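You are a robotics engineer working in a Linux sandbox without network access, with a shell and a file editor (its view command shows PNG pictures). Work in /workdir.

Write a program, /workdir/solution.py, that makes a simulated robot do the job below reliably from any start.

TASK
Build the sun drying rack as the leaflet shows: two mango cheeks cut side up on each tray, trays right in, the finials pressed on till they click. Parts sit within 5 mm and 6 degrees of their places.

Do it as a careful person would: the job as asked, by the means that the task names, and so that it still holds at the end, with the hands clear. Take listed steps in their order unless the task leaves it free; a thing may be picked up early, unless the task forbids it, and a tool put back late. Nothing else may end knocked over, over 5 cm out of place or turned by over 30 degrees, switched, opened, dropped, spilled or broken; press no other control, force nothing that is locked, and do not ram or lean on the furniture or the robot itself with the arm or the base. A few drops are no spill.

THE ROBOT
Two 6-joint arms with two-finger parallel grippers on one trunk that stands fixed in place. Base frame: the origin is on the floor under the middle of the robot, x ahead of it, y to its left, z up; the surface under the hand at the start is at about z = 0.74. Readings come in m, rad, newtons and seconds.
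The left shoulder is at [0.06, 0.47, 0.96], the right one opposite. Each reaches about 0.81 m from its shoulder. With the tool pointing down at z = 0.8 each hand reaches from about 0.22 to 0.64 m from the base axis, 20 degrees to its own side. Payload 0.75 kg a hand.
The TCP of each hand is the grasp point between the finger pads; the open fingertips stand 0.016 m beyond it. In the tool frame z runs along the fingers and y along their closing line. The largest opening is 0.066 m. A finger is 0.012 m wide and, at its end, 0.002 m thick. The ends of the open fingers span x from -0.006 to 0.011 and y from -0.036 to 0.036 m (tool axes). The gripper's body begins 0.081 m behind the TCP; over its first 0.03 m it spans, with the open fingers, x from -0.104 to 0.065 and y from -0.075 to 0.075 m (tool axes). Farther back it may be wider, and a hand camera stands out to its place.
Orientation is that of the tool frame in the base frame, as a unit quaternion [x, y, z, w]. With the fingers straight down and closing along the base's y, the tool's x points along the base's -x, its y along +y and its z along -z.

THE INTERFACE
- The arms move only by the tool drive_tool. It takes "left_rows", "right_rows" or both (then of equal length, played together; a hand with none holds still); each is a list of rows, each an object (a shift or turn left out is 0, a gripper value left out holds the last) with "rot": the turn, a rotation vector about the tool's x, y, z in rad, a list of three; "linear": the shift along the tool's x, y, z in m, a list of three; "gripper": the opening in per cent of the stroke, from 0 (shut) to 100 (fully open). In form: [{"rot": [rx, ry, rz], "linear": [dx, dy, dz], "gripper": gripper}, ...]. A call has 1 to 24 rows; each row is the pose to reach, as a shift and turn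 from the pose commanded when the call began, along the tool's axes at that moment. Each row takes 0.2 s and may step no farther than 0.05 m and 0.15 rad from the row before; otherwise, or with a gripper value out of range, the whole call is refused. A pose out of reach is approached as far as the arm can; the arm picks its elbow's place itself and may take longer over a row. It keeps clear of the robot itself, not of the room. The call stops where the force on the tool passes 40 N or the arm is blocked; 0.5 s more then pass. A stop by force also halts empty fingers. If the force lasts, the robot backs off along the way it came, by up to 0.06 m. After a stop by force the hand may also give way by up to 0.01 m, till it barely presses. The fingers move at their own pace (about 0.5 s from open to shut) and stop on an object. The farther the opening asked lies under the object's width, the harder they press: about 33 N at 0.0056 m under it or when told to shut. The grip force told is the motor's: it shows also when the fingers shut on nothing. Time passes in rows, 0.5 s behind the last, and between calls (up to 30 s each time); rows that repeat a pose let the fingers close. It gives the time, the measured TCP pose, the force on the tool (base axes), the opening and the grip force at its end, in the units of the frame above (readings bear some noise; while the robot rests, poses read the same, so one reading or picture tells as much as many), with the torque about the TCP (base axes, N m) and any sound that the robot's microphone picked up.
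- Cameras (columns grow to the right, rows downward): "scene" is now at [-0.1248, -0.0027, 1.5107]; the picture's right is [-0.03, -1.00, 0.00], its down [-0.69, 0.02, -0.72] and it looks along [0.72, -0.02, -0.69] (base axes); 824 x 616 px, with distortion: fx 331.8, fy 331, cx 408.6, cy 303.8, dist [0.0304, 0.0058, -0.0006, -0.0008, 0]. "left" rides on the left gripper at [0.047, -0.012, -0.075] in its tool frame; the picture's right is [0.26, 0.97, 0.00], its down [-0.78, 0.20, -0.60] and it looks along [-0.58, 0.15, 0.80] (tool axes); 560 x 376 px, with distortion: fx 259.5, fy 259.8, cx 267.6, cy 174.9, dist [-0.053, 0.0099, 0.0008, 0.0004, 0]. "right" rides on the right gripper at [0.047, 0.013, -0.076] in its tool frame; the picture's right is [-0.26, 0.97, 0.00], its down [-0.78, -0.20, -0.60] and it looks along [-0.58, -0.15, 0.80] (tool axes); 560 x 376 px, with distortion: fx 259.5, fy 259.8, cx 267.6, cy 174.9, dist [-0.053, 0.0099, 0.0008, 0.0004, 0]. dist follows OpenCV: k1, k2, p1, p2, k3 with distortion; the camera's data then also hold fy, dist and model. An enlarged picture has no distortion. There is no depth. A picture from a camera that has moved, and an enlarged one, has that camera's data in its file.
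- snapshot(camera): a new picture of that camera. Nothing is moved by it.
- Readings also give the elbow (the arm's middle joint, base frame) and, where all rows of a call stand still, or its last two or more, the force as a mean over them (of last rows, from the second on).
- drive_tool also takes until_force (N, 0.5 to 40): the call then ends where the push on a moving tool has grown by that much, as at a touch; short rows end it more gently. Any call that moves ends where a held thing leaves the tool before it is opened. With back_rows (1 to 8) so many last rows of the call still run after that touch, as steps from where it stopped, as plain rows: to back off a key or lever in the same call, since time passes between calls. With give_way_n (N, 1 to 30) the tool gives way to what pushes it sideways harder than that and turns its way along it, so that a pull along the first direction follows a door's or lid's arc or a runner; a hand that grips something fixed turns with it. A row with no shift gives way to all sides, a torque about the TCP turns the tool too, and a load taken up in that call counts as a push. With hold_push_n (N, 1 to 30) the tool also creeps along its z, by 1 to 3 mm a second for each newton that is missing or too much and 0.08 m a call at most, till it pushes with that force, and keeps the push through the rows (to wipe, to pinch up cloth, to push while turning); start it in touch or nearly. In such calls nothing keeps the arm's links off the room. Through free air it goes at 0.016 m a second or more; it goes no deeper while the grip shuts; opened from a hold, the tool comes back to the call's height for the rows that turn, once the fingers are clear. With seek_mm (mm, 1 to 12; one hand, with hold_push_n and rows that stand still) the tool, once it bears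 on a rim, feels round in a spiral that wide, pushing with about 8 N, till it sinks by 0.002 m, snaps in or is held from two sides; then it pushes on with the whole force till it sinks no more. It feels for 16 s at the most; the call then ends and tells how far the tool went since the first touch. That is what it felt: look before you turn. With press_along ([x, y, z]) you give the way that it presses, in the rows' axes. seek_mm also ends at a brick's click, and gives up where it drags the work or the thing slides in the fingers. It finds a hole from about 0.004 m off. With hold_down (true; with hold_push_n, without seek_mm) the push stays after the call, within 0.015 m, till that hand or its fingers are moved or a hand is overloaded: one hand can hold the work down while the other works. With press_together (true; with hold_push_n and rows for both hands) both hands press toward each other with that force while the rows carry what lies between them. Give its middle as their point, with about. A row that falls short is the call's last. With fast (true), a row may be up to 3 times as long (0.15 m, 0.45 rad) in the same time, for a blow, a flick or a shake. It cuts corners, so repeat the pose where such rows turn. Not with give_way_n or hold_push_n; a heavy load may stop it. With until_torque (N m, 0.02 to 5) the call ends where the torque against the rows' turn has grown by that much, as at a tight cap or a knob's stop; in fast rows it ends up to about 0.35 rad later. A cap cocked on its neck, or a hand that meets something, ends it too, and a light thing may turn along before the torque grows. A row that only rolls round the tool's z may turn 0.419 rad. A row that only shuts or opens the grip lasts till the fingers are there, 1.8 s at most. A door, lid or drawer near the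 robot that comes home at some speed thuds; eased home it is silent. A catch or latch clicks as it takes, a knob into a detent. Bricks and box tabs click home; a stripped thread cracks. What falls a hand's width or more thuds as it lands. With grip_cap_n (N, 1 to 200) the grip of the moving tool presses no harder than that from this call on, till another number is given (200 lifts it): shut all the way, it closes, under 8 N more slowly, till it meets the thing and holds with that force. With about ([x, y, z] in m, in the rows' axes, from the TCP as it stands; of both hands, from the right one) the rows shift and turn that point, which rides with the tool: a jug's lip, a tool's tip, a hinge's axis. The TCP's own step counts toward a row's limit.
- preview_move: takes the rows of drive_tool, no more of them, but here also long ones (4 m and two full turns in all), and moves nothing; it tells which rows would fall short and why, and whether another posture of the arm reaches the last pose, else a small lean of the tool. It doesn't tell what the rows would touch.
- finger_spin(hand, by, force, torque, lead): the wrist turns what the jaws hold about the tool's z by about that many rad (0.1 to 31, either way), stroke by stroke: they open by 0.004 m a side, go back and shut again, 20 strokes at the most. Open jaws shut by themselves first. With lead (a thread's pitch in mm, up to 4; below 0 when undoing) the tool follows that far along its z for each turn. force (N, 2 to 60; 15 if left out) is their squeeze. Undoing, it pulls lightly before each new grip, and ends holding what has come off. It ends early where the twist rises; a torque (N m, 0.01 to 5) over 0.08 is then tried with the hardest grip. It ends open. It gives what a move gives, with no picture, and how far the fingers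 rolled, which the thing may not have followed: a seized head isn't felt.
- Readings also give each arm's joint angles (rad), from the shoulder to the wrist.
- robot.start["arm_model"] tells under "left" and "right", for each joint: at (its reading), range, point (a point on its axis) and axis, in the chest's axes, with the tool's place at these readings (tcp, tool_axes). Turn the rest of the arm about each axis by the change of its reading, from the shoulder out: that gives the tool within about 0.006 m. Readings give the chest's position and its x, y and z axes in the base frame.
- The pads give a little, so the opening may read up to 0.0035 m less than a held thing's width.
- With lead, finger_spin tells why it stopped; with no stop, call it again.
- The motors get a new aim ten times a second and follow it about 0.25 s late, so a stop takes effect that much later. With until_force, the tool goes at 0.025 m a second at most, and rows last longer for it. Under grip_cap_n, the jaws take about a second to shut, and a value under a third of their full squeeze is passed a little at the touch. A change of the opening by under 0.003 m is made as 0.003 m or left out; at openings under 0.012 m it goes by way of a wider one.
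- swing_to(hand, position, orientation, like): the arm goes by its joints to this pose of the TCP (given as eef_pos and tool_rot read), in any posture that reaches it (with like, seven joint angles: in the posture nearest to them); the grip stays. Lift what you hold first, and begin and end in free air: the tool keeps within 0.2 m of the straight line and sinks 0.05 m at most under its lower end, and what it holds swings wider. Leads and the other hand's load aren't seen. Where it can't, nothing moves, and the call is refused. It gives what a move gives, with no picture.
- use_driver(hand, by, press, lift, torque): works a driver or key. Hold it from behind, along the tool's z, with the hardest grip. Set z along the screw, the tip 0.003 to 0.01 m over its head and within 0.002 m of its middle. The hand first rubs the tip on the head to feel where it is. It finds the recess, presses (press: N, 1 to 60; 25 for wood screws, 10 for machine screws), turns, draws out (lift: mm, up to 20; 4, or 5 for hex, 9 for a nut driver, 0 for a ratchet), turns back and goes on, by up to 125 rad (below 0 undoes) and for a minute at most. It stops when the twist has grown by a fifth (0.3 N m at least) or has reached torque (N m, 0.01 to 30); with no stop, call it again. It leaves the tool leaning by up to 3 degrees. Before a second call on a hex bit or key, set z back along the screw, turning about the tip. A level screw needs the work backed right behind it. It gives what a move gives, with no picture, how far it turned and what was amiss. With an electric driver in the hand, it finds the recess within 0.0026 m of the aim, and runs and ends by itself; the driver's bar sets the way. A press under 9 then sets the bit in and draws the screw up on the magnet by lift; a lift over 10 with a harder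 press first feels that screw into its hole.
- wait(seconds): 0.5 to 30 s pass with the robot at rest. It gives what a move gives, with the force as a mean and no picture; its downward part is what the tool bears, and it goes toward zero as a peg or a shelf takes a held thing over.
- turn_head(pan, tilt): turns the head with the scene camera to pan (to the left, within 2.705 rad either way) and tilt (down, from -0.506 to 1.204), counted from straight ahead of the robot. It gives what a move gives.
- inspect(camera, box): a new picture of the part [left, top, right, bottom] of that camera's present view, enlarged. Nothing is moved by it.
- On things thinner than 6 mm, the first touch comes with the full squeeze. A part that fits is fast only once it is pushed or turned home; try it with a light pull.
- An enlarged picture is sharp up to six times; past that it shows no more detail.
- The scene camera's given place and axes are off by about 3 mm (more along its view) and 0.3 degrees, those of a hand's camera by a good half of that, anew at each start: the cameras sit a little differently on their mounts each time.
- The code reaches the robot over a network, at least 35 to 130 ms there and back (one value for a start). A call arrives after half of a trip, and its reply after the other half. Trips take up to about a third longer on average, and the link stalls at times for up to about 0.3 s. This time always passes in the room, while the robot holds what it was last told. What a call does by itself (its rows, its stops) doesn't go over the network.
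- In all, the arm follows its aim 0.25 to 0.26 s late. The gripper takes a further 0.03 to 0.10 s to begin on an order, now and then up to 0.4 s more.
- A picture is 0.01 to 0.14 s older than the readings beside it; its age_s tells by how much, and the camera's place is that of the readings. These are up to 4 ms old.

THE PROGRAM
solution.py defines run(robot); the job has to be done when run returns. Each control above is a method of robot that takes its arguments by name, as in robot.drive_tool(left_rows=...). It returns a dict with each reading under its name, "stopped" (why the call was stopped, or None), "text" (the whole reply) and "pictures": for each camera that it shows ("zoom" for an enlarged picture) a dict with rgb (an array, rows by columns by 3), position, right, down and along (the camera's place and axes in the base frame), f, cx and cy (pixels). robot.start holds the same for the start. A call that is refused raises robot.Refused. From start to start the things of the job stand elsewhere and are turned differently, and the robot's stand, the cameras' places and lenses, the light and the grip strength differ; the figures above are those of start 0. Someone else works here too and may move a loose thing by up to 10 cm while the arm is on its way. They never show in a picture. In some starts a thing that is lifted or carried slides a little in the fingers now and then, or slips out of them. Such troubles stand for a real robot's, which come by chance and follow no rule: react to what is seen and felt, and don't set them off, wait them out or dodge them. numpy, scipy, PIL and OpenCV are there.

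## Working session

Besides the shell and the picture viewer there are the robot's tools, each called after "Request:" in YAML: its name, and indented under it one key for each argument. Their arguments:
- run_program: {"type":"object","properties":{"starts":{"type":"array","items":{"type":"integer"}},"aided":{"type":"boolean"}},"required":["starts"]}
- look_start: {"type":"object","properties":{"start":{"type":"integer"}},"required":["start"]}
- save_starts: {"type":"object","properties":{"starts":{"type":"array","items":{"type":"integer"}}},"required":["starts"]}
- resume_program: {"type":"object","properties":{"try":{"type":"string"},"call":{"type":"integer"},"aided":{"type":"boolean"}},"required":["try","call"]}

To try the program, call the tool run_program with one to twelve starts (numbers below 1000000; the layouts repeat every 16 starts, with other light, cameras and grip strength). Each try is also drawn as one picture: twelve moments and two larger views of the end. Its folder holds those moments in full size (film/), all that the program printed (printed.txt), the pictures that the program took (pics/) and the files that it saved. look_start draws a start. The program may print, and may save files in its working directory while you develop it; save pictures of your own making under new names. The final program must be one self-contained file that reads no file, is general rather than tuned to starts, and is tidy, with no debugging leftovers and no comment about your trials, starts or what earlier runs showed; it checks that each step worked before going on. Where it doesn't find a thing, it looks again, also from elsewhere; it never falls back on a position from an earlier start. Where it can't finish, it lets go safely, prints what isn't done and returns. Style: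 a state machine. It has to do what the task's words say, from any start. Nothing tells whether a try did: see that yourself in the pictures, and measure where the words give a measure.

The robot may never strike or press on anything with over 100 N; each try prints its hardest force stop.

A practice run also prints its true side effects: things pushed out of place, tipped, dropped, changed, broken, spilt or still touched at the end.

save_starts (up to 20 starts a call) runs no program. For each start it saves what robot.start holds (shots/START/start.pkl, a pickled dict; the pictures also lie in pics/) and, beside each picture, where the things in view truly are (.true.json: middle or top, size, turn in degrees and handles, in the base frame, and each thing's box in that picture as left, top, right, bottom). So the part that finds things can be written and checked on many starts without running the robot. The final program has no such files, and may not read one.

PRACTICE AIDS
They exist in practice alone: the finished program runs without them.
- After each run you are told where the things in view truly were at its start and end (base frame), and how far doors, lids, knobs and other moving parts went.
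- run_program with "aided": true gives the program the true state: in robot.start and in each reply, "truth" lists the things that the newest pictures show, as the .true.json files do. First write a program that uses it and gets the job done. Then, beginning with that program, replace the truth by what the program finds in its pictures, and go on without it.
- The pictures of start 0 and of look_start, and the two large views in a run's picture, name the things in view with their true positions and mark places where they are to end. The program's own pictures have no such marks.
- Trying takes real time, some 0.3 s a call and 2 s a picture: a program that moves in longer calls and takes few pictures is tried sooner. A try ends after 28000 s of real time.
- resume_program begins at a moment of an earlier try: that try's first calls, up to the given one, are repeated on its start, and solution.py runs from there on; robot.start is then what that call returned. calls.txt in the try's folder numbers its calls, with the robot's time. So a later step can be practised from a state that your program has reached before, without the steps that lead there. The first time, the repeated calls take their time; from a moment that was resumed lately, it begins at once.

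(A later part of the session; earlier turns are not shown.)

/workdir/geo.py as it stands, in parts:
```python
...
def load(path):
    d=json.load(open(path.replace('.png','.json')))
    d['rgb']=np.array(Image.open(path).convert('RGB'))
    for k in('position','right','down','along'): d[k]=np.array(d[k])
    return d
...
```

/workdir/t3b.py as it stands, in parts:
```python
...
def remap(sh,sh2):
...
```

View /workdir/pics/a.png

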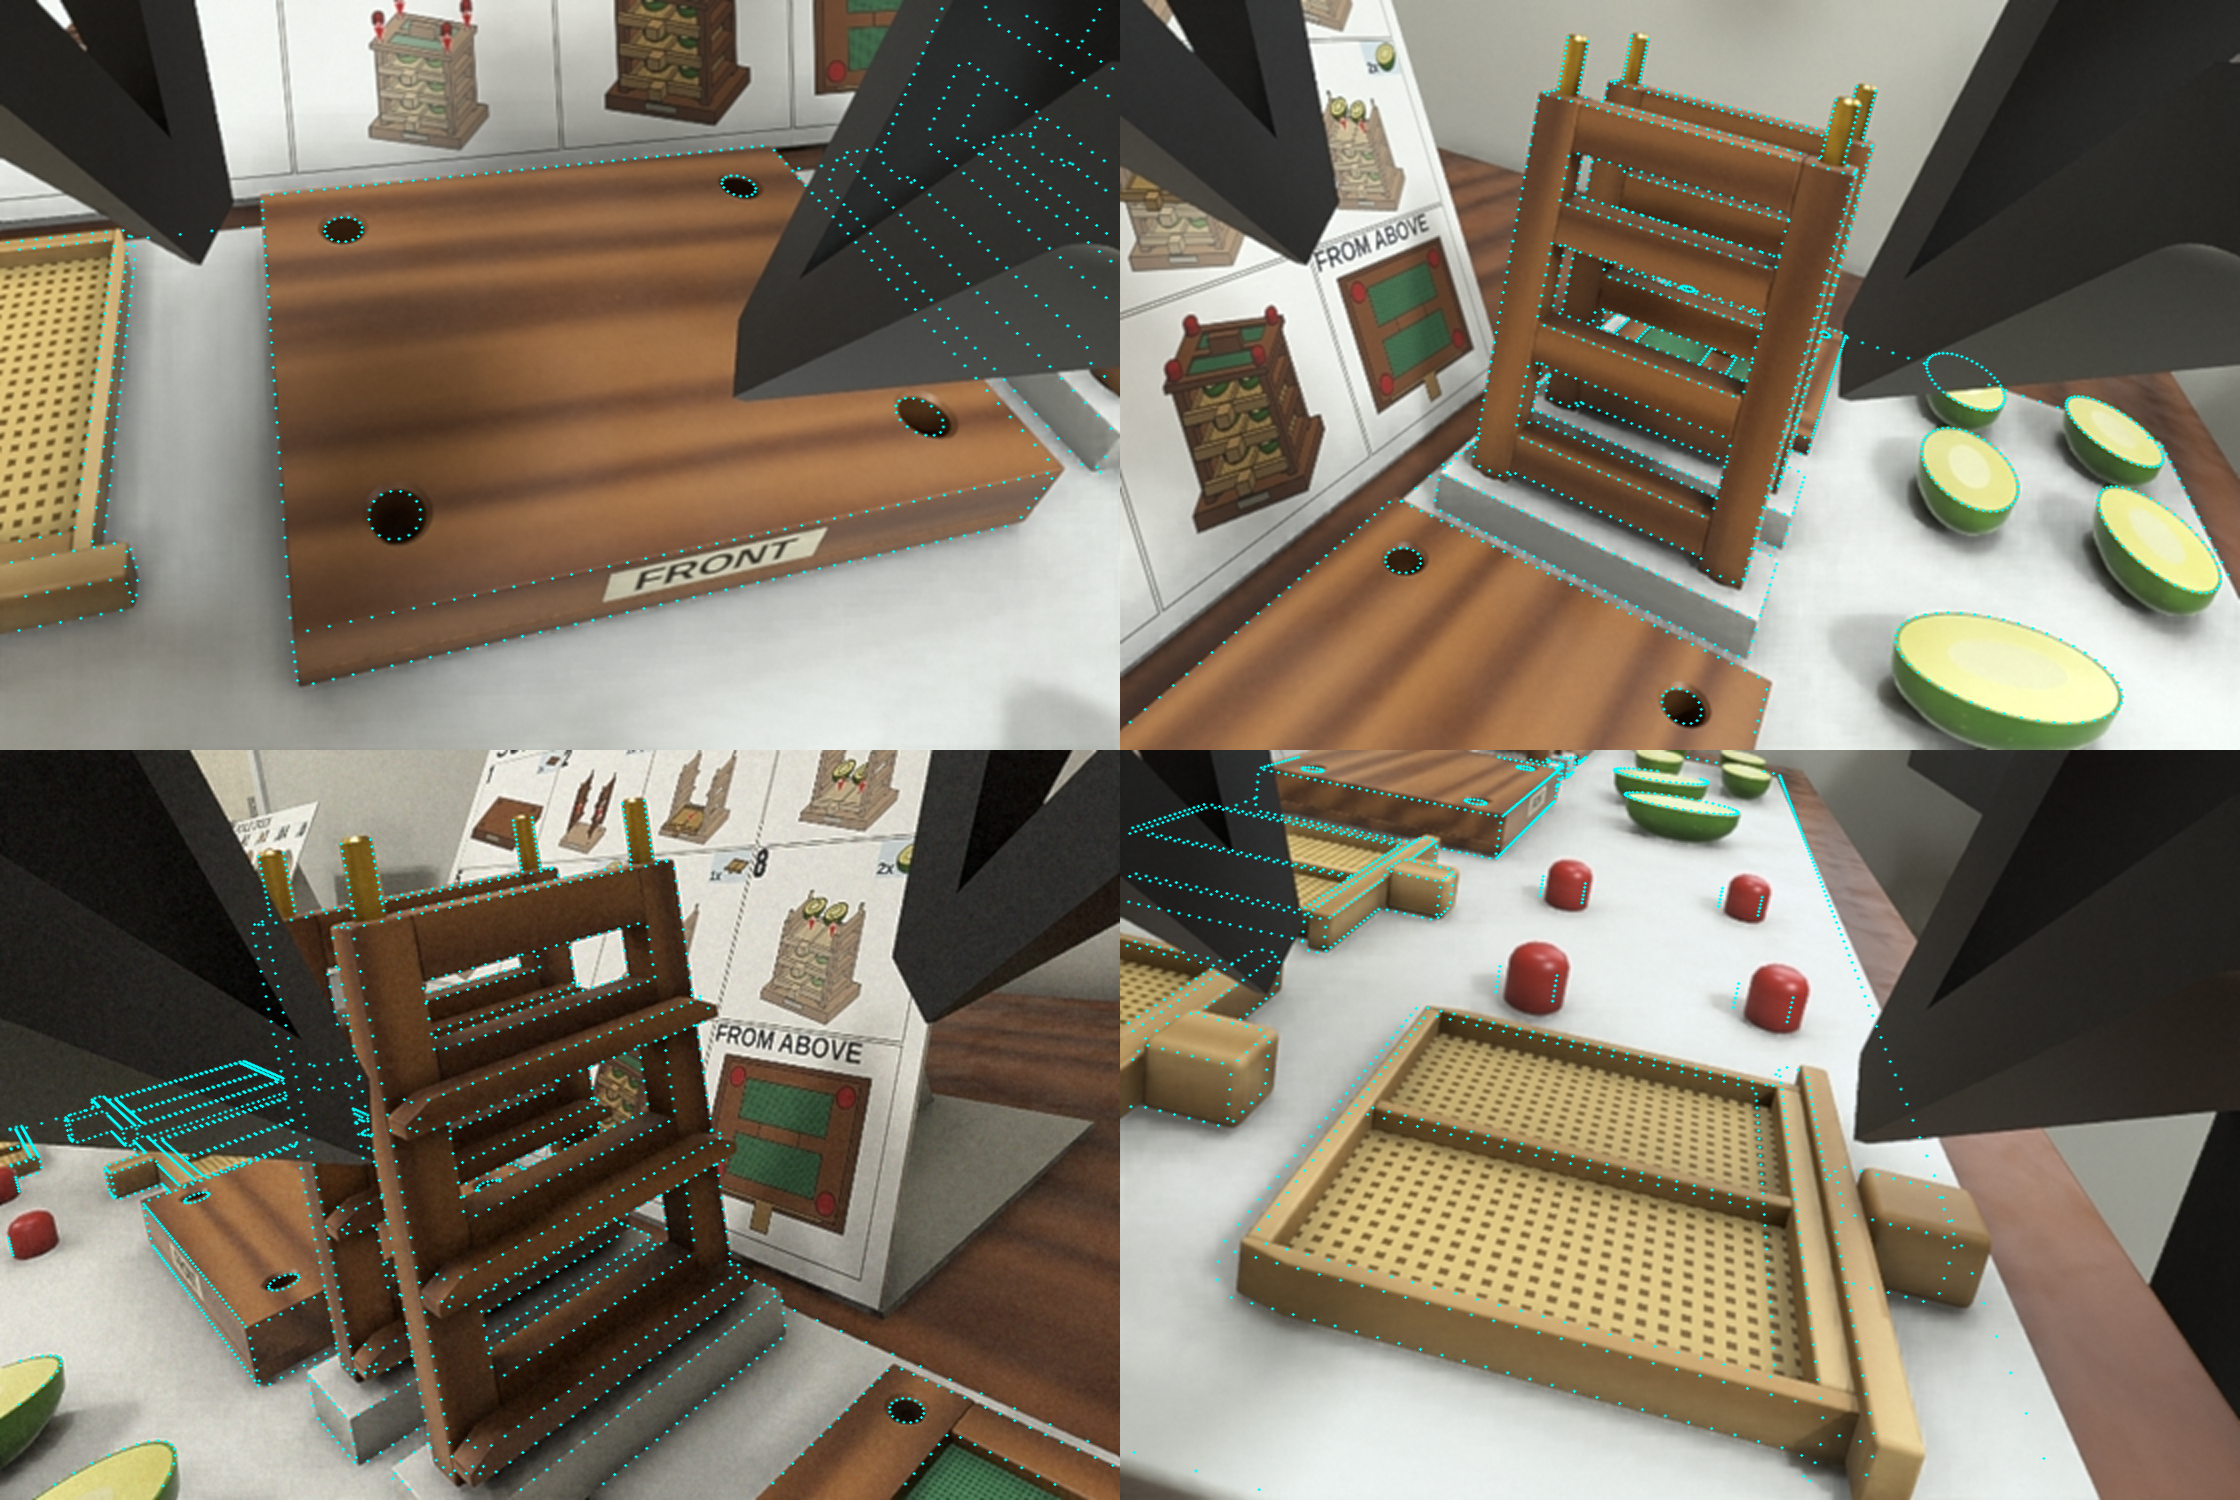

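```bash
mkdir -p /workdir/src && cd /workdir/src && cat > a_geom.py <<'E'
"""Builds the sun drying rack with two arms, guided by the two hand cameras."""
import cv2
import numpy as np
from scipy.optimize import least_squares
from scipy.spatial.transform import Rotation

# ---------------------------------------------------------------- geometry

EX, EY, EZ = np.eye(3)
norm = np.linalg.norm
rad = np.radians


def rx(a):
    c, s = np.cos(a), np.sin(a)
    return np.array([[1, 0, 0], [0, c, -s], [0, s, c]])


def ry(a):
    c, s = np.cos(a), np.sin(a)
    return np.array([[c, 0, s], [0, 1, 0], [-s, 0, c]])


def rz(a):
    c, s = np.cos(a), np.sin(a)
    return np.array([[c, -s, 0], [s, c, 0], [0, 0, 1]])


def pose(R=np.eye(3), p=(0, 0, 0)):
    T = np.eye(4)
    T[:3, :3], T[:3, 3] = R, p
    return T


def shift(x=0.0, y=0.0, z=0.0):
    return pose(p=(x, y, z))


def planar(x, y, z, yaw=0.0):
    return pose(rz(yaw), (x, y, z))


def inv(T):
    return pose(T[:3, :3].T, -T[:3, :3].T @ T[:3, 3])


def apply(T, points):
    return np.asarray(points) @ T[:3, :3].T + T[:3, 3]


def twist(v):
    """The pose that shifts by v[:3] and turns by the rotation vector v[3:]."""
    return pose(cv2.Rodrigues(np.array(v[3:], float))[0], v[:3])


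def untwist(T):
    return np.r_[T[:3, 3], Rotation.from_matrix(T[:3, :3]).as_rotvec()]


def between(A, B, part):
    return A @ twist(untwist(inv(A) @ B) * part)


def yaw_of(T):
    return np.arctan2(T[1, 0], T[0, 0])


def tilt_of(T):
    return np.arccos(np.clip(T[2, 2], -1, 1))


def wrap(angle, period=2 * np.pi):
    return (angle + period / 2) % period - period / 2


def fingers(yaw=0.0, lean=0.0, spin=0.0):
    """Tool orientation (degrees): straight down, leaning towards the heading yaw, rolled by spin."""
    return rz(rad(yaw)) @ ry(np.pi - rad(lean)) @ rz(rad(spin))


# ---------------------------------------------------------------- the arms' build

UPPER_ARM, ELBOW_KINK, FOREARM, HAND = 0.30594, 0.1974, 0.300, 0.1998
SIDE = {"left": 1, "right": -1}
JOINT_LOW = np.array([-2.9, -1.7, 0.42, -2.9, -1.7, -2.95])
JOINT_HIGH = np.array([2.9, 1.15, 2.9, 2.9, 2.1, 2.95])


def shoulder(hand):
    return np.array([0.06, 0.47 * SIDE[hand], 0.96])


def chain(hand, q):
    """The tool pose, and a point on and the direction of each joint's axis."""
    base = rz(q[0])
    fore = base @ ry(q[1] + q[2])
    top = shoulder(hand)
    elbow = top + base @ ry(q[1] + ELBOW_KINK)[:, 2] * UPPER_ARM
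    wrist = elbow + fore[:, 2] * FOREARM
    rolled = fore @ rz(q[3])
    R = rolled @ ry(q[4]) @ rz(q[5])
    points = np.array([top, top, elbow, wrist, wrist, wrist])
    axes = np.array([EZ, base[:, 1], base[:, 1], fore[:, 2], rolled[:, 1], R[:, 2]])
    return pose(R, wrist + R[:, 2] * HAND), points, axes


def forward(hand, q):
    return chain(hand, q)[0]


def jacobian(hand, q):
    """Shift and turn of the tool (base axes) for each joint's motion."""
    T, points, axes = chain(hand, q)
    return np.c_[np.cross(axes, T[:3, 3] - points), axes].T


def inverse(hand, T):
    """The elbow-up joint angles for a tool pose, or None where it is out of range."""
    w = T[:3, 3] - T[:3, 2] * HAND - shoulder(hand)
    cos = (w @ w - UPPER_ARM ** 2 - FOREARM ** 2) / (2 * UPPER_ARM * FOREARM)
    if abs(cos) >= 1:
        return None
    bend, heading = np.arccos(cos), np.arctan2(w[1], w[0])
    lift = np.arctan2(np.hypot(w[0], w[1]), w[2]) - np.arctan2(FOREARM * np.sin(bend), UPPER_ARM + FOREARM * cos)
    M = (rz(heading) @ ry(lift + bend)).T @ T[:3, :3]
    q = np.array([heading, lift - ELBOW_KINK, bend + ELBOW_KINK, np.arctan2(M[1, 2], M[0, 2]),
                  np.arccos(np.clip(M[2, 2], -1, 1)), np.arctan2(M[2, 1], -M[2, 0])])
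    return q if np.all((q > JOINT_LOW) & (q < JOINT_HIGH)) else None


def joints_in(reply, hand):
    j, mirror = reply[hand + "_joint angles"], -SIDE[hand]
    return np.array([mirror * j[0], j[1], j[3], mirror * j[4], j[5], mirror * j[6]])


def tool_in(reply, hand):
    return pose(Rotation.from_quat(reply[hand + "_tool_rot"]).as_matrix(), reply[hand + "_eef_pos"])


E
cat > b_parts.py <<'E'
# ---------------------------------------------------------------- the kit's parts

# Colours as log(red / green) and log(green / blue), against the white mat.
WOOD, CANE, BRASS, FLESH, RED, NET, GREY = (
    (0.45, 0.50), (0.19, 0.48), (0.27, 1.0), (-0.03, 0.45), (1.15, -0.08), (-0.58, 0.36), (0.0, 0.0))


class Shape:
    """A part's solid boxes and its edges, as points with a tangent, two face normals and a rounding."""

    STEP = 0.004

    def __init__(self, colour, boxes=(), cores=(), rods=(), rims=(), edges=True):
        """boxes and cores: (x0, x1, y0, y1, z0, z1[, rounding]) in mm, cores without edges;
        rods: (x, y, radius, z0, z1, colour); rims: (x, y, z, half x, half y, up, out, rounding)."""
        solid = [b[:6] for b in (*boxes, *cores)]
        solid += [(x - .8 * r, x + .8 * r, y - .8 * r, y + .8 * r, a, b) for x, y, r, a, b, _ in rods]
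        solid = np.array(solid, float).reshape(-1, 6) / 1000
        self.low, self.high = solid[:, 0::2], solid[:, 1::2]
        rows = []
        for low, high, box in zip(self.low, self.high, boxes):
            rows += [(*row, False, colour) for row in self.box_edges(low, high, sum(box[6:]) / 1000)]
        for x, y, r, a, b, paint in rods:
            for z in np.arange(a + r / 3 + .5, b - r / 3, 1.5):
                rows += [(np.array([x, y, z]) / 1000, s * EZ, 0 * EZ, 0 * EZ, r / 1000, False, paint) for s in (1, -1)]
        for x, y, z, a, b, up, out, r in rims:
            for t in np.linspace(0, 2 * np.pi, max(20, a + b and int(a + b)), endpoint=False):
                side = np.array([b * np.cos(t), a * np.sin(t), 0])
                side *= out / norm(side)
                point = np.array([x + a * np.cos(t), y + b * np.sin(t), z]) - r * (side + up * EZ)
                rows.append((point / 1000, np.cross(EZ, side), up * EZ, side, r / 1000, up > 0 and r == 0, colour))
        self.points, self.tangent, self.face1, self.face2, self.rounding, self.marked, self.colour = (
            np.array(column) for column in zip(*rows))

    def box_edges(self, low, high, rounding):
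        for axis in range(3):
            j, k = (a for a in range(3) if a != axis)
            length = high[axis] - low[axis] - 0.003
            count = max(1, round(length / self.STEP))
            for sj, sk in ((1, 1), (1, -1), (-1, 1), (-1, -1)):
                a, b = sj * np.eye(3)[j], sk * np.eye(3)[k]
                for t in (np.arange(count) + 0.5) / count:
                    point = np.where(a + b > 0, high, low)
                    point[axis] += 0.0015 + t * length
                    if not (self.holds(point + 3e-4 * (a - b)) or self.holds(point + 3e-4 * (b - a))):
                        yield point - rounding * (a + b), np.eye(3)[axis], a, b, rounding

    def holds(self, point):
        return np.any(np.all((point > self.low) & (point < self.high), 1))

    def outline(self, eye):
        """Edge points as seen from eye, their outward directions, which show, and which are mere creases."""
        view = eye - self.points
        view /= norm(view, axis=1)[:, None]
        f1, f2 = (view * self.face1).sum(1), (view * self.face2).sum(1)
        out = np.cross(self.tangent, view)
        length = norm(out, axis=1)
        out /= np.maximum(length, 1e-9)[:, None]
        out[(out * (self.face1 + self.face2)).sum(1) < 0] *= -1
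        crease = (f1 > 0) & (f2 > 0)
        out[crease] = np.where(self.marked[:, None], self.face2, (self.face1 + self.face2) * 0.707)[crease]
        rod = ~self.face1.any(1)
        shows = (length > 0.2) & (rod | np.where(self.marked, f1 > 0.15, np.maximum(f1, f2) > 0.03))
        return self.points + out * self.rounding[:, None], out, shows, crease & ~self.marked

    def hides(self, points, eye):
        way = eye - points
        length = norm(way, axis=1)[:, None]
        way = np.where(np.abs(way) < 1e-9, 1e-9, way) / length
        a = (self.low + 3e-4 - points[:, None]) / way[:, None]
        b = (self.high - 3e-4 - points[:, None]) / way[:, None]
        enter, leave = np.minimum(a, b).max(2), np.maximum(a, b).min(2)
        return ((leave > np.maximum(enter, 0) + 0.0015) & (enter < length)).any(1)


def make_shapes():
    corners = [(x, y) for x in (-46, 46) for y in (-65, 65)]
    ladder = [(x - 8, x + 8, -7, 7, 16, 163, 1) for x in (-46, 46)] + [(-38, 38, -7, 7, 145.5, 163, 1)]
    for z in (27, 73, 119):
        ladder += [(-38, 38, -7, 7, z - 7.5, z + 8.4, 1), (-48, 48, -17, -7, z - 7.3, z)]
    roof = [(-60, 60, -78, -52, 0, 9), (-60, 60, 52, 78, 0, 9), (-60, -46, -52, 52, 0, 9), (46, 60, -52, 52, 0, 9),
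            (-7.5, 7.5, -52, 52, 0, 9), (-6.5, 6.5, -24, 24, 9, 30, 2)]
    tray = [(-37, 62, -57, -53, 0, 10), (-37, 62, 53, 57, 0, 10), (65.5, 69.5, -53, 53, 0, 10),
            (-37, -31, -53, 53, 0, 10), (-31, 65.5, -1.6, 1.6, 0, 8), (-45.4, -37, -65, 65, 0, 13, 1),
            (-69.5, -45.4, -10, 10, 0, 18, 2)]
    return {
        "base": Shape(WOOD, [(-66, 66, -88, 88, 0, 22)], rims=[(x, y, 22, 5.6, 5.6, 1, -1, 0) for x, y in corners]),
        "holder": Shape(GREY, [(-62, 62, -20, 16, 0, 15.5)]),
        "ladder": Shape(WOOD, ladder, rods=[(x, 0, 3.7, 163, 185, BRASS) for x in (-46, 46)]),
        "roof": Shape(WOOD, roof, [(-60, 60, -78, 78, 0, 4)], rims=[(x, y, 9, 4.7, 4.7, 1, -1, 0) for x, y in corners]),
        "tray": Shape(CANE, tray, [(-37, 69, -56, 56, 0, 3), (62, 69, -55, 55, 0, 10)]),
        "cheek": Shape(FLESH, cores=[(-30, 30, -11, 11, 10, 21), (-18, 18, -17, 17, 10, 21)],
                       rims=[(0, 0, 22, 36.6, 20.7, 1, 1, 0)]),
        "finial": Shape(RED, rods=[(0, 0, 9.8, 0, 16, RED)],
                        rims=[(0, 0, 20, 9.8, 9.8, 1, 1, 6), (0, 0, 0, 9.8, 9.8, -1, 1, 1)]),
        "mat": Shape(GREY, [(-240.6, 78, -438.5, 440, -8, 0)]),
    }


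SHAPES = make_shapes()
MAT_Z = 0.748


class Part:
    def __init__(self, kind, T):
        self.kind, self.shape, self.T = kind, SHAPES[kind], T

    @property
    def at(self):
        return self.T[:3, 3]


E
cat > c_vision.py <<'E'
# ---------------------------------------------------------------- seeing

MOUNT = {"left": twist([0.0468, -0.0127, -0.0750, -0.5445, -0.4185, 1.265]),
         "right": twist([0.0460, 0.0122, -0.0757, -0.450, -0.582, 1.760])}
FINGER = np.array([(x, y, z) for xs, ys, z in (((-0.004, 0.008), (0.0, 0.002), 0.016),
                                               ((-0.024, 0.027), (0.003, 0.021), -0.046),
                                               ((-0.020, 0.025), (0.005, 0.024), -0.075)) for x in xs for y in ys])


class View:
    """One picture with its lens, the camera's pose T and a mask of what the robot itself covers."""

    def __init__(self, picture, T, white=None):
        self.rgb = picture["rgb"]
        self.height, self.width = self.rgb.shape[:2]
        self.focal = np.array([picture["f"], picture.get("fy", picture["f"])])
        self.centre = np.array([picture["cx"], picture["cy"]]) - 0.5
        self.distortion = np.array(picture.get("dist", [0] * 5), float)
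        self.T = T
        self.covered = np.zeros((self.height, self.width), np.uint8)
        light = np.log(cv2.GaussianBlur(self.rgb.astype(np.float32), (0, 0), 0.7) + 16)
        self.colours = np.dstack([light.mean(2), light[..., 0] - light[..., 1], light[..., 1] - light[..., 2]])
        self.white = self.own_white() if white is None else white
        self.colours[..., 1:] -= self.white[1:]

    def own_white(self):
        c = self.colours.reshape(-1, 3)[::7]
        plain = c[np.abs(c[:, 1:]).max(1) < 0.25]
        return np.median(plain[plain[:, 0] > np.percentile(plain[:, 0], 90) - 0.3], 0)

    def pixels(self, X):
        depth = np.maximum(X[..., 2], 1e-3)
        x, y = X[..., 0] / depth, X[..., 1] / depth
        r = np.minimum(x * x + y * y, 3.0)
        k1, k2, p1, p2, _ = self.distortion
        gain = 1 + k1 * r + k2 * r * r
        bent = [x * gain + 2 * p1 * x * y + p2 * (r + 2 * x * x), y * gain + p1 * (r + 2 * y * y) + 2 * p2 * x * y]
        return np.stack(bent, -1) * self.focal + self.centre

    def project(self, points):
        return self.pixels(apply(inv(self.T), points))

    def sees(self, points, margin=3):
        X = apply(inv(self.T), points)
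        uv = self.pixels(X)
        inside = ((X[:, 2] > 0.02) & (norm(X[:, :2], axis=1) < 1.7 * X[:, 2]) & (uv > margin).all(1)
                  & (uv < np.array([self.width, self.height]) - 1 - margin).all(1))
        inside[inside] = self.covered[uv[inside, 1].astype(int), uv[inside, 0].astype(int)] == 0
        return inside

    def on_level(self, uv, z):
        plain = ((np.asarray(uv, float) - self.centre) / self.focal).reshape(-1, 1, 2)
        plain = cv2.undistortPoints(plain, np.eye(3), self.distortion).reshape(-1, 2)
        rays = np.c_[plain, np.ones(len(plain))] @ self.T[:3, :3].T
        return self.T[:3, 3] + rays * ((z - self.T[2, 3]) / np.minimum(rays[:, 2], -1e-3))[:, None]

    def cover(self, corners, margin=0.002):
        """Masks the convex body with these corners."""
        a, b = np.triu_indices(len(corners), 1)
        points = corners[a] + np.linspace(0, 1, 9)[:, None, None] * (corners[b] - corners[a])
        X = apply(inv(self.T), points.reshape(-1, 3))
        X = (X[:, None] + margin * np.array([EX, -EX, EY, -EY])).reshape(-1, 3)
        X = X[(X[:, 2] > 0.006) & (norm(X[:, :2], axis=1) < 1.73 * X[:, 2])]
        if len(X) > 2:
            cv2.fillConvexPoly(self.covered, cv2.convexHull(self.pixels(X).astype(np.int32)), 1)

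    def cover_fingers(self, tool, opening, margin=0.002):
        for side in (1, -1):
            self.cover(apply(tool, (FINGER + EY * opening / 2) * [1, side, 1]), margin)

    def like(self, colour, colours=None):
        """How much each pixel looks like the colour, from 0 to 1."""
        colours = self.colours if colours is None else colours
        colour = np.asarray(colour)
        size = norm(colour, axis=-1)
        along = (colours[..., 1:] * colour).sum(-1) / np.maximum(size, 1e-3)
        across = np.sqrt(np.maximum((colours[..., 1:] ** 2).sum(-1) - along ** 2, 0))
        return np.clip(along / np.maximum(size, 1e-3) * 3 - 0.7, 0, 1) * np.exp(-(across / (0.06 + 0.28 * size)) ** 4)


class Edges:
    """The edge points of the parts that show in a view, each with the nearby picture edges that may be it."""

    def __init__(self, view, parts, scene, reach):
        eye = view.T[:3, 3]
        found = []
        for index, part in enumerate(parts):
            points, out, shows, crease = part.shape.outline(apply(inv(part.T), eye))
            world = apply(part.T, points)
            keep = np.flatnonzero(shows & view.sees(world))
            turn = part.T[:3, :3].T
            found.append((world[keep], part.shape.tangent[keep] @ turn, out[keep] @ turn, crease[keep],
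                          part.shape.colour[keep], np.full(len(keep), index)))
        columns = [np.concatenate(c) for c in zip(*found)]
        for part in scene:
            back = inv(part.T)
            clear = ~part.shape.hides(apply(back, columns[0]), apply(back, eye))
            columns = [c[clear] for c in columns]
        self.points, tangent, out, self.crease, colour, self.part = columns
        self.uv = view.project(self.points)
        along = view.project(self.points + tangent * 1e-4) - self.uv
        along /= norm(along, axis=1)[:, None] + 1e-12
        normal = np.c_[-along[:, 1], along[:, 0]]
        normal[((view.project(self.points + out * 1e-4) - self.uv) * normal).sum(1) < 0] *= -1
        self.slope = np.stack([((view.project(self.points + e * 1e-5) - self.uv) * normal).sum(1) * 1e5
                               for e in np.eye(3)], 1)
        self.offsets, self.merit = self.search(view, along, normal, colour, reach)

    def search(self, view, along, normal, colour, reach):
        if not len(self.uv):
            return np.zeros((0, 4)), np.zeros((0, 4))
        steps = np.arange(-np.ceil(reach) - 2.5, np.ceil(reach) + 2.6, 0.5)
        line = self.uv[:, None] + steps[:, None] * normal[:, None]
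        profile = sum(cv2.remap(view.colours, (line + s * along[:, None]).astype(np.float32), None, cv2.INTER_LINEAR,
                                borderMode=cv2.BORDER_REPLICATE) for s in (-1.5, 0, 1.5)) / 3
        change = norm(profile[:, 5:-3] - profile[:, 3:-5], axis=2)
        before, here, after = change[:, :-2], change[:, 1:-1], change[:, 2:]
        alike = view.like(colour[:, None], profile)
        inner, outer = alike[:, 1:-9], alike[:, 9:-1]
        plain = ~colour.any(1)
        inner[plain] = 0.5 * (norm(profile[plain, 1:-9, 1:], axis=2) < 0.12)
        outer[plain] = 0.5 * (norm(profile[plain, 9:-1, 1:], axis=2) < 0.12)
        strength = np.clip(here / 0.1 - 0.2, 0, 1) * (here >= before) * (here > after)
        merit = strength * inner * np.where(self.crease[:, None], 0.15 * outer, 1 - 0.7 * outer)
        offsets = steps[5:-5] + 0.25 * (before - after) / np.minimum(before - 2 * here + after, -1e-6)
        best = np.argsort(-merit, 1)[:, :4]
        return np.take_along_axis(offsets, best, 1), np.take_along_axis(merit, best, 1)

    def motion(self, T):
        """How the points move across their edges, in pixels, as a body at T is twisted."""
        slope = self.slope @ T[:3, :3]
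        return np.c_[slope, np.cross(apply(inv(T), self.points), slope)]


def fit(views, scene, free, camera=(0.003, 0.01), reach=6, used=None):
    """Moves the cameras and the free parts till the parts' edges lie on the pictures' edges.

    free maps each part to the spread of its pose's six twists, camera gives the cameras' spread in place and angle.
    Returns, for each part, how many of its edge points show and the share of them that was found."""
    used = list(scene if used is None else used)
    bodies = list(free) + list(views)
    spread = np.concatenate([*free.values(), *[np.repeat(camera, 3)] * len(views)]) + 1e-7
    start = [body.T for body in bodies]
    for blur in (reach / 2, reach / 4 + 0.3, 0.8):
        edges = [Edges(view, used, scene, 2.2 * blur + 0.5) for view in views]
        blocks = []
        for i, (view, e) in enumerate(zip(views, edges)):
            J = np.zeros((len(e.part), len(spread)))
            J[:, 6 * (len(free) + i):][:, :6] = -e.motion(view.T)
            for k, part in enumerate(free):
                own = e.part == used.index(part)
                J[own, 6 * k:6 * k + 6] = e.motion(part.T)[own]
            blocks.append(J)
        J = np.concatenate(blocks)
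        offsets, merit, owner, crease = (np.concatenate([getattr(e, name) for e in edges])
                                         for name in ("offsets", "merit", "part", "crease"))
        moved = np.concatenate([untwist(inv(T) @ body.T) for T, body in zip(start, bodies)])
        step = np.zeros(len(spread))
        for width in blur * np.array([1, 1, 0.85, 0.7, 0.7, 0.6, 0.6]):
            match = merit * np.exp(-0.5 * ((offsets - (J @ step)[:, None]) / width) ** 2)
            match /= match.sum(1, keepdims=True) + 0.25
            weight = 0.5 / max(width, 0.7) ** 2
            information = weight * J.T @ (J * match.sum(1)[:, None])
            step = np.linalg.solve(information + np.diag(spread ** -2),
                                   weight * J.T @ (match * offsets).sum(1) - moved / spread ** 2)
        for k, body in enumerate(bodies):
            body.T = body.T @ twist(step[6 * k:6 * k + 6])
    for k, body in enumerate(bodies):
        body.information = information[6 * k:6 * k + 6, 6 * k:6 * k + 6]
    hit = (np.minimum(merit / 0.25, 1) * (np.abs(offsets - (J @ step)[:, None]) < 1.0)).max(1)
    return {part: (int(own.sum()), hit[own].sum() / max(own.sum(), 1))
            for part, own in ((p, (owner == i) & ~crease) for i, p in enumerate(used))}


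def spots(view):
    """The finials and the cheeks' cut faces that show whole, as (kind, x, y, yaw)."""
    found = []
    for kind, colour, z, least, most in (("finial", RED, 0.010, 200, 1300), ("cheek", FLESH, 0.022, 1500, 3600)):
        mask = view.like(colour) > 0.5
        if kind == "cheek":
            mask = ((np.abs(view.colours[..., 1] + 0.01) < 0.085) & (view.colours[..., 2] > 0.13)
                    & (view.colours[..., 0] > view.white[0] - 0.55))
        mask = cv2.morphologyEx(mask.astype(np.uint8), cv2.MORPH_OPEN, np.ones((3, 3)))
        for contour in cv2.findContours(mask, cv2.RETR_EXTERNAL, cv2.CHAIN_APPROX_NONE)[0]:
            hull = cv2.convexHull(contour)
            outline = view.on_level(contour[:, 0], MAT_Z + z)
            if cv2.contourArea(contour) < max(25, 0.8 * cv2.contourArea(hull)) or not view.sees(outline, 1.5).all():
                continue
            m = cv2.moments((view.on_level(hull[:, 0], MAT_Z + z)[:, :2] * 1000).astype(np.float32))
            if least < m["m00"] < most:
                yaw = 0.5 * np.arctan2(2 * m["mu11"], m["mu20"] - m["mu02"])
                found.append((kind, np.array([m["m10"] / m["m00"] / 1000, m["m01"] / m["m00"] / 1000, MAT_Z + z]), yaw))
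    return found


E
cd .. && cat > dv.py <<'E'
import pickle,json,sys,time,glob
for f in ('a_geom','b_parts','c_vision'): exec(open(f'/workdir/src/{f}.py').read())
np.set_printoptions(precision=3,suppress=True,linewidth=170)
def campose(p):
    U,_,V=np.linalg.svd(np.c_[p['right'],p['down'],p['along']]); return pose(U@V,p['position'])
def overlay(v,scene,k=2,rot=True,used=None):
    im=cv2.resize(v.rgb,None,fx=k,fy=k,interpolation=cv2.INTER_CUBIC)
    e=Edges(v,used or scene,scene,2)
    hit=(e.merit*(np.abs(e.offsets)<1)).max(1)
    for (a,b),h,c in zip((e.uv+.5)*k-.5,hit,e.crease): cv2.circle(im,(int(a*16),int(b*16)),14,(80,120,255) if c else (0,255,255) if h>.15 else (255,0,255),-1,cv2.LINE_AA,4)
    return np.ascontiguousarray(np.rot90(im,2)) if rot else im
def sheet(ims,cols,path='/workdir/pics/a.png'):
    h=max(i.shape[0] for i in ims); w=max(i.shape[1] for i in ims); S=np.zeros((h*-(-len(ims)//cols),w*cols,3),np.uint8)
    for k,i in enumerate(ims): S[k//cols*h:,k%cols*w:][:i.shape[0],:i.shape[1]]=i
    cv2.imwrite(path,S[...,::-1])
def true_scene(st):
    th=json.load(open(f'/workdir/shots/{st%16}/pics/000_scene.true.json'))['things']
    a=sorted([t['centre'] for t in th if t['name']=='ladder side'],key=lambda c:-c[1])[0]
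    b=(a[0]-.004,a[1]+.1395); sc=[Part('base',planar(*b,MAT_Z)),Part('mat',planar(*b,MAT_Z))]
    for y in(.005,-.060): sc+=[Part('ladder',planar(a[0],a[1]+y,.75)),Part('holder',planar(a[0],a[1]+y,MAT_Z))]
    for t in th:
        n=t['name'].split()[-1]
        if n!='side': sc.append(Part(n,planar(*t['centre'][:2],MAT_Z,rad(t['yaw']+90))))
    return sc
E
cat > t7.py <<'E'
from dv import *
out={}
for st in(12,3,8):
    sc=true_scene(st); L,M=pickle.load(open(f'runs/005_start{st}/log.pkl','rb'))
    for h in('right','left'):
        obs=[];vs=[]
        for l in L:
            if l['cam']!=h: continue
            v=View(l['pic'],campose(l['pic'])); v.q=inverse(h,v.T@inv(MOUNT[h])); v.l=l['read']; v.cover_fingers(v.T@inv(MOUNT[h]),l['read'][h+'_opening']); vs.append(v)
            for k,c,yaw in spots(v):
                p=min((p for p in sc if p.kind==k),key=lambda p:norm(p.at[:2]-c[:2]))
                if norm(p.at[:2]-c[:2])<.035: obs.append((len(vs)-1,np.r_[p.at[:2],c[2]],v.project(c)))
        cam=lambda v,x:forward(h,v.q+x[:6])@twist(x[6:])@MOUNT[h]
        def res(x):
            C=[inv(cam(v,x)) for v in vs]
            return np.r_[np.concatenate([vs[i].pixels(apply(C[i],X))-uv for i,X,uv in obs]),x/np.array([.03]*6+[.003]*3+[.02]*3)]
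        r=least_squares(res,np.zeros(12),loss='cauchy',f_scale=2)
        print(st,h,len(obs),'med px',np.median(np.abs(r.fun[:-12])).round(2),'white',np.median([v.white for v in vs],0),np.std([v.white for v in vs],0))
        t=time.time(); S=[]
        for v in vs:
            v.T=cam(v,r.x); T0=v.T; s=fit([v],sc,{},reach=8); v.s=s
            S.append(round(sum(n*q for n,q in s.values())/sum(n for n,q in s.values()),2))
        print(np.array(S),round(time.time()-t,1))
        out[st,h]=[(v.q,v.T,v.information,{k:x for k,x in v.l.items()}) for v in vs]
        if st==12: sheet([overlay(v,sc,1.5) for v in vs[::4][:4]],2,f'pics/{"a" if h=="left" else "b"}.png')
        # part colours
        C={}
        for v in vs:
            for p in sc:
                P={'base':[(0,0,.022),(.03,.03,.022)],'tray':[(-.057,0,.018),(.01,.027,.003)],'cheek':[(.025,0,.022),(0,0,.022)],'finial':[(0,0,.01)],'roof':[(0,.065,.009),(.026,0,.004)],'ladder':[(-.046,0,.175),(-.046,0,.1)]}.get(p.kind,[])
                for j,X in enumerate(P):
                    W=apply(p.T,[X])
                    if v.sees(W)[0]: u=v.project(W)[0].round().astype(int); C.setdefault(p.kind+str(j),[]).append(v.colours[u[1],u[0]]-[v.white[0],0,0])
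        print({k:np.median(c,0).round(2).tolist() for k,c in C.items()} if 0 else ' '.join(f'{k}{np.median(c,0).round(2)}' for k,c in C.items()))
pickle.dump(out,open('cal2.pkl','wb'))
E
rm -f cal1.pkl views1.pkl; python3 t7.py
```

```text
12 right 37 med px 0.68 white [5.341 0.011 0.05 ] [0.057 0.002 0.007]
[0.81 0.8  0.65 0.85 0.79 0.77 0.9  0.8  0.87 0.72 0.82 0.83 0.85 0.76 0.83 0.79 0.89 0.72 0.78 0.87] 1.6
base0[-0.72  0.33  0.29] base1[-0.78  0.33  0.26] ladder0[-0.9   0.24  0.8 ] ladder1[-0.95  0.33  0.31] cheek0[-0.09  0.02  0.38] cheek1[0.03 0.01 0.18] roof0[-0.66  0.33  0.32] roof1[-1.15  0.3   0.36] finial0[-0.7   0.7   0.02] tray0[-0.43  0.19  0.38] tray1[-0.35  0.15  0.42]
12 left 31 med px 0.42 white [ 5.371 -0.012  0.028] [0.07  0.002 0.007]
[0.83 0.83 0.86 0.82 0.83 0.84 0.8  0.84 0.78 0.67 0.77 0.67 0.74 0.83 0.78 0.85 0.87 0.78 0.87 0.78] 1.7
base0[-0.78  0.32  0.27] base1[-0.8   0.32  0.24] ladder0[-1.03  0.26  0.78] ladder1[-1.04  0.36  0.39] tray0[-0.4   0.2   0.37] tray1[-0.24  0.15  0.4 ] cheek0[-0.02  0.02  0.33] cheek1[0.07 0.01 0.18] roof0[-0.76  0.32  0.34] roof1[-0.86  0.33  0.39] finial0[-0.6   0.68  0.01]
3 right 54 med px 0.22 white [ 5.333 -0.081 -0.005] [0.046 0.002 0.001]
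[0.75 0.79 0.84 0.78 0.83 0.71 0.87 0.83 0.77 0.82 0.77 0.74 0.72 0.76 0.68 0.74 0.96 0.84 0.9  0.79] 1.7
base0[-0.8   0.35  0.3 ] base1[-0.82  0.32  0.27] ladder1[-0.96  0.34  0.33] ladder0[-1.03  0.24  0.86] tray0[-0.47  0.19  0.38] tray1[-0.38  0.15  0.42] cheek1[-0.03  0.01  0.19] cheek0[-0.13  0.02  0.39] roof0[-0.81  0.33  0.33] roof1[-0.77  0.29  0.32] finial0[-0.67  0.7   0.02]
3 left 48 med px 0.23 white [5.424 0.071 0.077] [0.087 0.014 0.006]
[0.86 0.8  0.72 0.81 0.76 0.71 0.7  0.66 0.74 0.73 0.73 0.68 0.66 0.85 0.7  0.73 0.66 0.65 0.81 0.71] 1.5
cheek0[-0.13  0.01  0.29] cheek1[-0.06  0.01  0.19] roof0[-1.08  0.34  0.35] base0[-0.73  0.34  0.28] roof1[-0.82  0.14  0.23] base1[-0.75  0.32  0.25] tray1[-0.36  0.15  0.41] finial0[-0.72  0.78  0.04] ladder0[-0.87  0.21  0.64] ladder1[-1.08  0.36  0.39] tray0[-0.48  0.21  0.38]
8 right 57 med px 0.35 white [5.393 0.022 0.043] [0.081 0.003 0.006]
[0.8  0.72 0.62 0.64 0.69 0.78 0.71 0.66 0.53 0.69 0.72 0.66 0.65 0.7  0.62 0.85 0.74 0.62 0.83 0.7 ] 1.9
base0[-0.68  0.33  0.29] ladder0[-0.85  0.24  0.73] ladder1[-0.95  0.33  0.33] cheek0[-0.07  0.02  0.38] cheek1[0.02 0.01 0.19] base1[-0.67  0.33  0.28] tray1[-0.28  0.15  0.4 ] roof0[-0.62  0.34  0.32] roof1[-1.26  0.27  0.33] tray0[-0.28  0.18  0.33] finial0[-0.74  0.75  0.06]
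8 left 39 med px 0.28 white [5.378 0.015 0.029] [0.061 0.002 0.003]
[0.51 0.58 0.75 0.73 0.63 0.76 0.67 0.56 0.64 0.73 0.73 0.68 0.61 0.75 0.71 0.61 0.65 0.6  0.64 0.67] 1.6
base1[-0.77  0.32  0.25] tray0[-0.41  0.2   0.36] tray1[-0.3   0.15  0.4 ] finial0[-0.66  0.69  0.02] cheek0[-0.12  0.01  0.32] base0[-0.86  0.33  0.29] ladder0[-0.94  0.22  0.74] ladder1[-1.05  0.34  0.35] cheek1[-0.05  0.01  0.19] roof0[-0.9   0.33  0.36] roof1[-0.89  0.33  0.33]
```

```bash
cd /workdir && python3 - <<'E'
s=open('src/b_parts.py').read()
s=s.replace("""WOOD, CANE, BRASS, FLESH, RED, NET, GREY = (
    (0.45, 0.50), (0.19, 0.48), (0.27, 1.0), (-0.03, 0.45), (1.15, -0.08), (-0.58, 0.36), (0.0, 0.0))""","""WOOD, CANE, BRASS, FLESH, RED, GREY = (0.33, 0.30), (0.18, 0.37), (0.24, 0.74), (0.015, 0.34), (0.72, 0.02), (0.0, 0.0)""")
open('src/b_parts.py','w').write(s)
E
python3 t7.py | grep -v base0; cat > t8.py <<'E'
from dv import *
out=pickle.load(open('cal2.pkl','rb'))
def grav(h,q):
    T,P,A=chain(h,q); pts=[(P[1]+P[2])/2,(P[2]+P[3])/2,P[3]+T[:3,2]*.08]; m=[.9,.8,.9]
    return np.array([sum(mm*A[j]@np.cross(p-P[j],-9.81*EZ) for k,(p,mm) in enumerate(zip(pts,m)) if k>=[0,0,1,2,2,2][j]) for j in range(6)])
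for (st,h),V in out.items():
    for mode in(0,1):
        def model(q,x): return forward(h,q+x[:6]+(x[12:]*grav(h,q) if mode else 0))@twist(x[6:12])@MOUNT[h]
        def errs(x): return np.array([untwist(inv(model(q,x))@T) for q,T,I,l in V])
        W=[np.linalg.cholesky(np.linalg.inv(np.linalg.inv(I+np.eye(6))+np.diag([.0007]*3+[.002]*3)**2)).T for q,T,I,l in V]
        r=least_squares(lambda x:np.r_[np.concatenate([w@e for w,e in zip(W,errs(x))]),x/np.array([.04]*6+[.003]*3+[.01]*3+[.005,.005,.005,.02,.02,.02])],np.zeros(18),loss='soft_l1')
        E=np.array([untwist(inv(model(q,r.x)@inv(MOUNT[h]))@T@inv(MOUNT[h])) for q,T,I,l in V])
        print(st,h,mode,'rms tool mm/mrad',(np.sqrt((E**2).mean(0))*1e3).round(1),'x',(r.x*1e3).round().astype(int))
    if st==3: print((E*1e3).round(1).T)
E
python3 t8.py
```

```text
12 right 37 med px 0.69 white [5.341 0.011 0.05 ] [0.057 0.002 0.007]
[0.82 0.85 0.73 0.84 0.79 0.77 0.91 0.8  0.87 0.74 0.83 0.86 0.86 0.78 0.83 0.83 0.91 0.76 0.78 0.87] 1.7
12 left 31 med px 0.41 white [ 5.371 -0.012  0.028] [0.07  0.002 0.007]
[0.83 0.83 0.86 0.81 0.82 0.84 0.8  0.84 0.8  0.67 0.77 0.67 0.75 0.87 0.78 0.88 0.87 0.81 0.89 0.79] 1.6
3 right 54 med px 0.22 white [ 5.333 -0.081 -0.005] [0.046 0.002 0.001]
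[0.77 0.82 0.84 0.78 0.84 0.71 0.9  0.84 0.77 0.83 0.82 0.75 0.73 0.77 0.69 0.75 0.97 0.85 0.9  0.82] 1.8
3 left 48 med px 0.23 white [5.424 0.071 0.077] [0.087 0.014 0.006]
[0.85 0.8  0.72 0.81 0.77 0.71 0.71 0.68 0.74 0.74 0.74 0.69 0.66 0.85 0.69 0.73 0.66 0.66 0.81 0.73] 1.6
8 right 56 med px 0.36 white [5.393 0.022 0.043] [0.081 0.003 0.006]
[0.8  0.73 0.62 0.66 0.69 0.77 0.72 0.68 0.58 0.69 0.72 0.67 0.66 0.71 0.63 0.87 0.74 0.64 0.82 0.71] 1.8
8 left 39 med px 0.28 white [5.378 0.015 0.029] [0.061 0.002 0.003]
[0.55 0.57 0.75 0.76 0.63 0.76 0.67 0.56 0.64 0.72 0.72 0.69 0.62 0.75 0.71 0.61 0.64 0.59 0.64 0.67] 1.7
12 right 0 rms tool mm/mrad [0.8 1.4 0.9 2.3 1.8 1.8] x [  6  -1   0  11  -8 -45   2  -2   0   1  -4  -2   0   0   0   0   0   0]
12 right 1 rms tool mm/mrad [0.7 1.3 0.8 2.7 1.6 1.2] x [  6  -3  -1   9  -8 -45   2  -2   0   1  -4  -2   0   0   1  12  -1   0]
12 left 0 rms tool mm/mrad [1.4 1.5 1.4 5.2 3.4 3. ] x [ 16  17 -22 -11  59  52   1   0  -3   2   0   2   0   0   0   0   0   0]
12 left 1 rms tool mm/mrad [1.3 1.3 1.1 4.9 3.8 2.7] x [ 16  27 -15 -12  61  53   1   0  -3   3   0   2   0  -1  -3  -7   4   0]
3 right 0 rms tool mm/mrad [0.8 0.5 0.5 2.1 4.4 1.8] x [ 13   2   0 -24  -3  18   2  -1   1   3   0   1   0   0   0   0   0   0]
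3 right 1 rms tool mm/mrad [0.7 0.5 0.5 2.1 4.5 1.7] x [ 13   1  -1 -25  -3  18   2  -1   1   2   0   1   0   0   0   5   2   0]
[[ 0.1  0.5  1.   0.2 -0.1 -0.3 -2.7 -0.2  0.5 -0.4 -0.1  0.5  0.2 -0.5  0.1  0.5  0.4 -0.2 -0.9  0. ]
 [ 0.1  0.1  0.2  0.8 -0.3  0.6  0.3  0.2  0.  -0.1  0.8 -0.7 -0.2  0.6 -0.6 -0.7 -1.  -0.4 -0.9  0.4]
 [ 0.2  0.  -0.6  1.3 -0.4  0.1 -0.4  0.5 -0.9 -0.1 -0.1  0.3 -0.5  0.2  0.3  0.5  0.1  0.2  0.1 -0.9]
 [ 0.2  1.4  0.5  3.  -2.4  0.9  2.3 -1.4  1.2 -0.3  1.9 -1.2 -0.9 -0.1 -1.1 -1.3 -0.9 -1.3 -6.   3.6]
 [ 0.4 -2.9 -2.1 -1.8  1.1 -0.5 15.   1.4 -0.5 -0.1  1.1 -3.6  1.3  1.2 -1.3 -0.3 -1.1  1.  11.5  1. ]
 [-0.5 -0.5 -0.8 -0.8  0.2 -1.1  5.2  1.  -0.6  0.4  0.3 -1.3 -0.2  0.8 -1.7 -0.2  1.  -0.1  4.5  0.9]]
3 left 0 rms tool mm/mrad [0.4 0.4 0.5 2.  2.6 1.7] x [-14   0   3  35 -10 -24  -2   1  -1   1   1  -1   0   0   0   0   0   0]
3 left 1 rms tool mm/mrad [0.4 0.5 0.5 1.9 2.5 1.6] x [-14  -2   4  35 -10 -24  -2   1  -1   1   0  -1   0   0   0   3   3   0]
[[-0.2  0.4  0.5 -0.  -0.3 -0.1 -0.9  0.3 -0.3  0.   0.5  0.   0.2  0.9 -0.4 -0.2  0.  -0.3 -0.6 -0.4]
 [ 0.4 -0.6  0.6 -0.2 -1.  -0.4  0.4 -0.   0.3 -0.8  0.7 -0.1 -0.4  0.1 -0.8  0.4  0.5 -0.2  0.1  0. ]
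 [ 0.2  0.1 -0.5  0.   0.2 -0.3 -0.5  0.2 -0.1  0.4 -0.6  0.  -1.   0.6  0.9 -0.2 -0.1 -0.3  1.   0.2]
 [-1.3 -2.6  0.7 -0.5 -2.1  0.   2.8 -1.4  2.1 -3.8  0.7  0.9 -3.  -2.5 -2.   2.2  1.2  1.8  0.7  1.3]
 [ 0.  -4.5 -1.1 -0.4 -0.4 -0.2  6.7 -1.4  0.  -0.1 -0.2  1.1  1.4 -6.4  2.   1.2  0.8  2.2  1.1  0.2]
 [-1.8  1.1 -0.8 -0.5 -1.1 -2.3  3.6 -0.7 -0.1 -1.1  0.5 -0.9 -1.5  0.2  3.7 -0.4  1.1  2.4  1.3 -1. ]]
8 right 0 rms tool mm/mrad [0.7 1.  1.2 2.5 2.8 2.1] x [ 24   1   6 -49 -26  -2   2   1  -2   7   0   0   0   0   0   0   0   0]
8 right 1 rms tool mm/mrad [0.6 0.9 1.  2.4 3.1 1.7] x [ 23  -6   6 -50 -27  -2   2   1  -2   8   0   0   0   1   1   7  -1   0]
8 left 0 rms tool mm/mrad [0.9 1.4 0.9 3.9 2.4 2.5] x [-18  -5  16  37 -37  20  -1  -1   0  -2   0   1   0   0   0   0   0   0]
8 left 1 rms tool mm/mrad [0.9 1.3 0.7 3.9 2.5 2.2] x [-18 -10  14  38 -38  19  -1  -1   0  -2   0   1   0   1   1   2   0   0]
```

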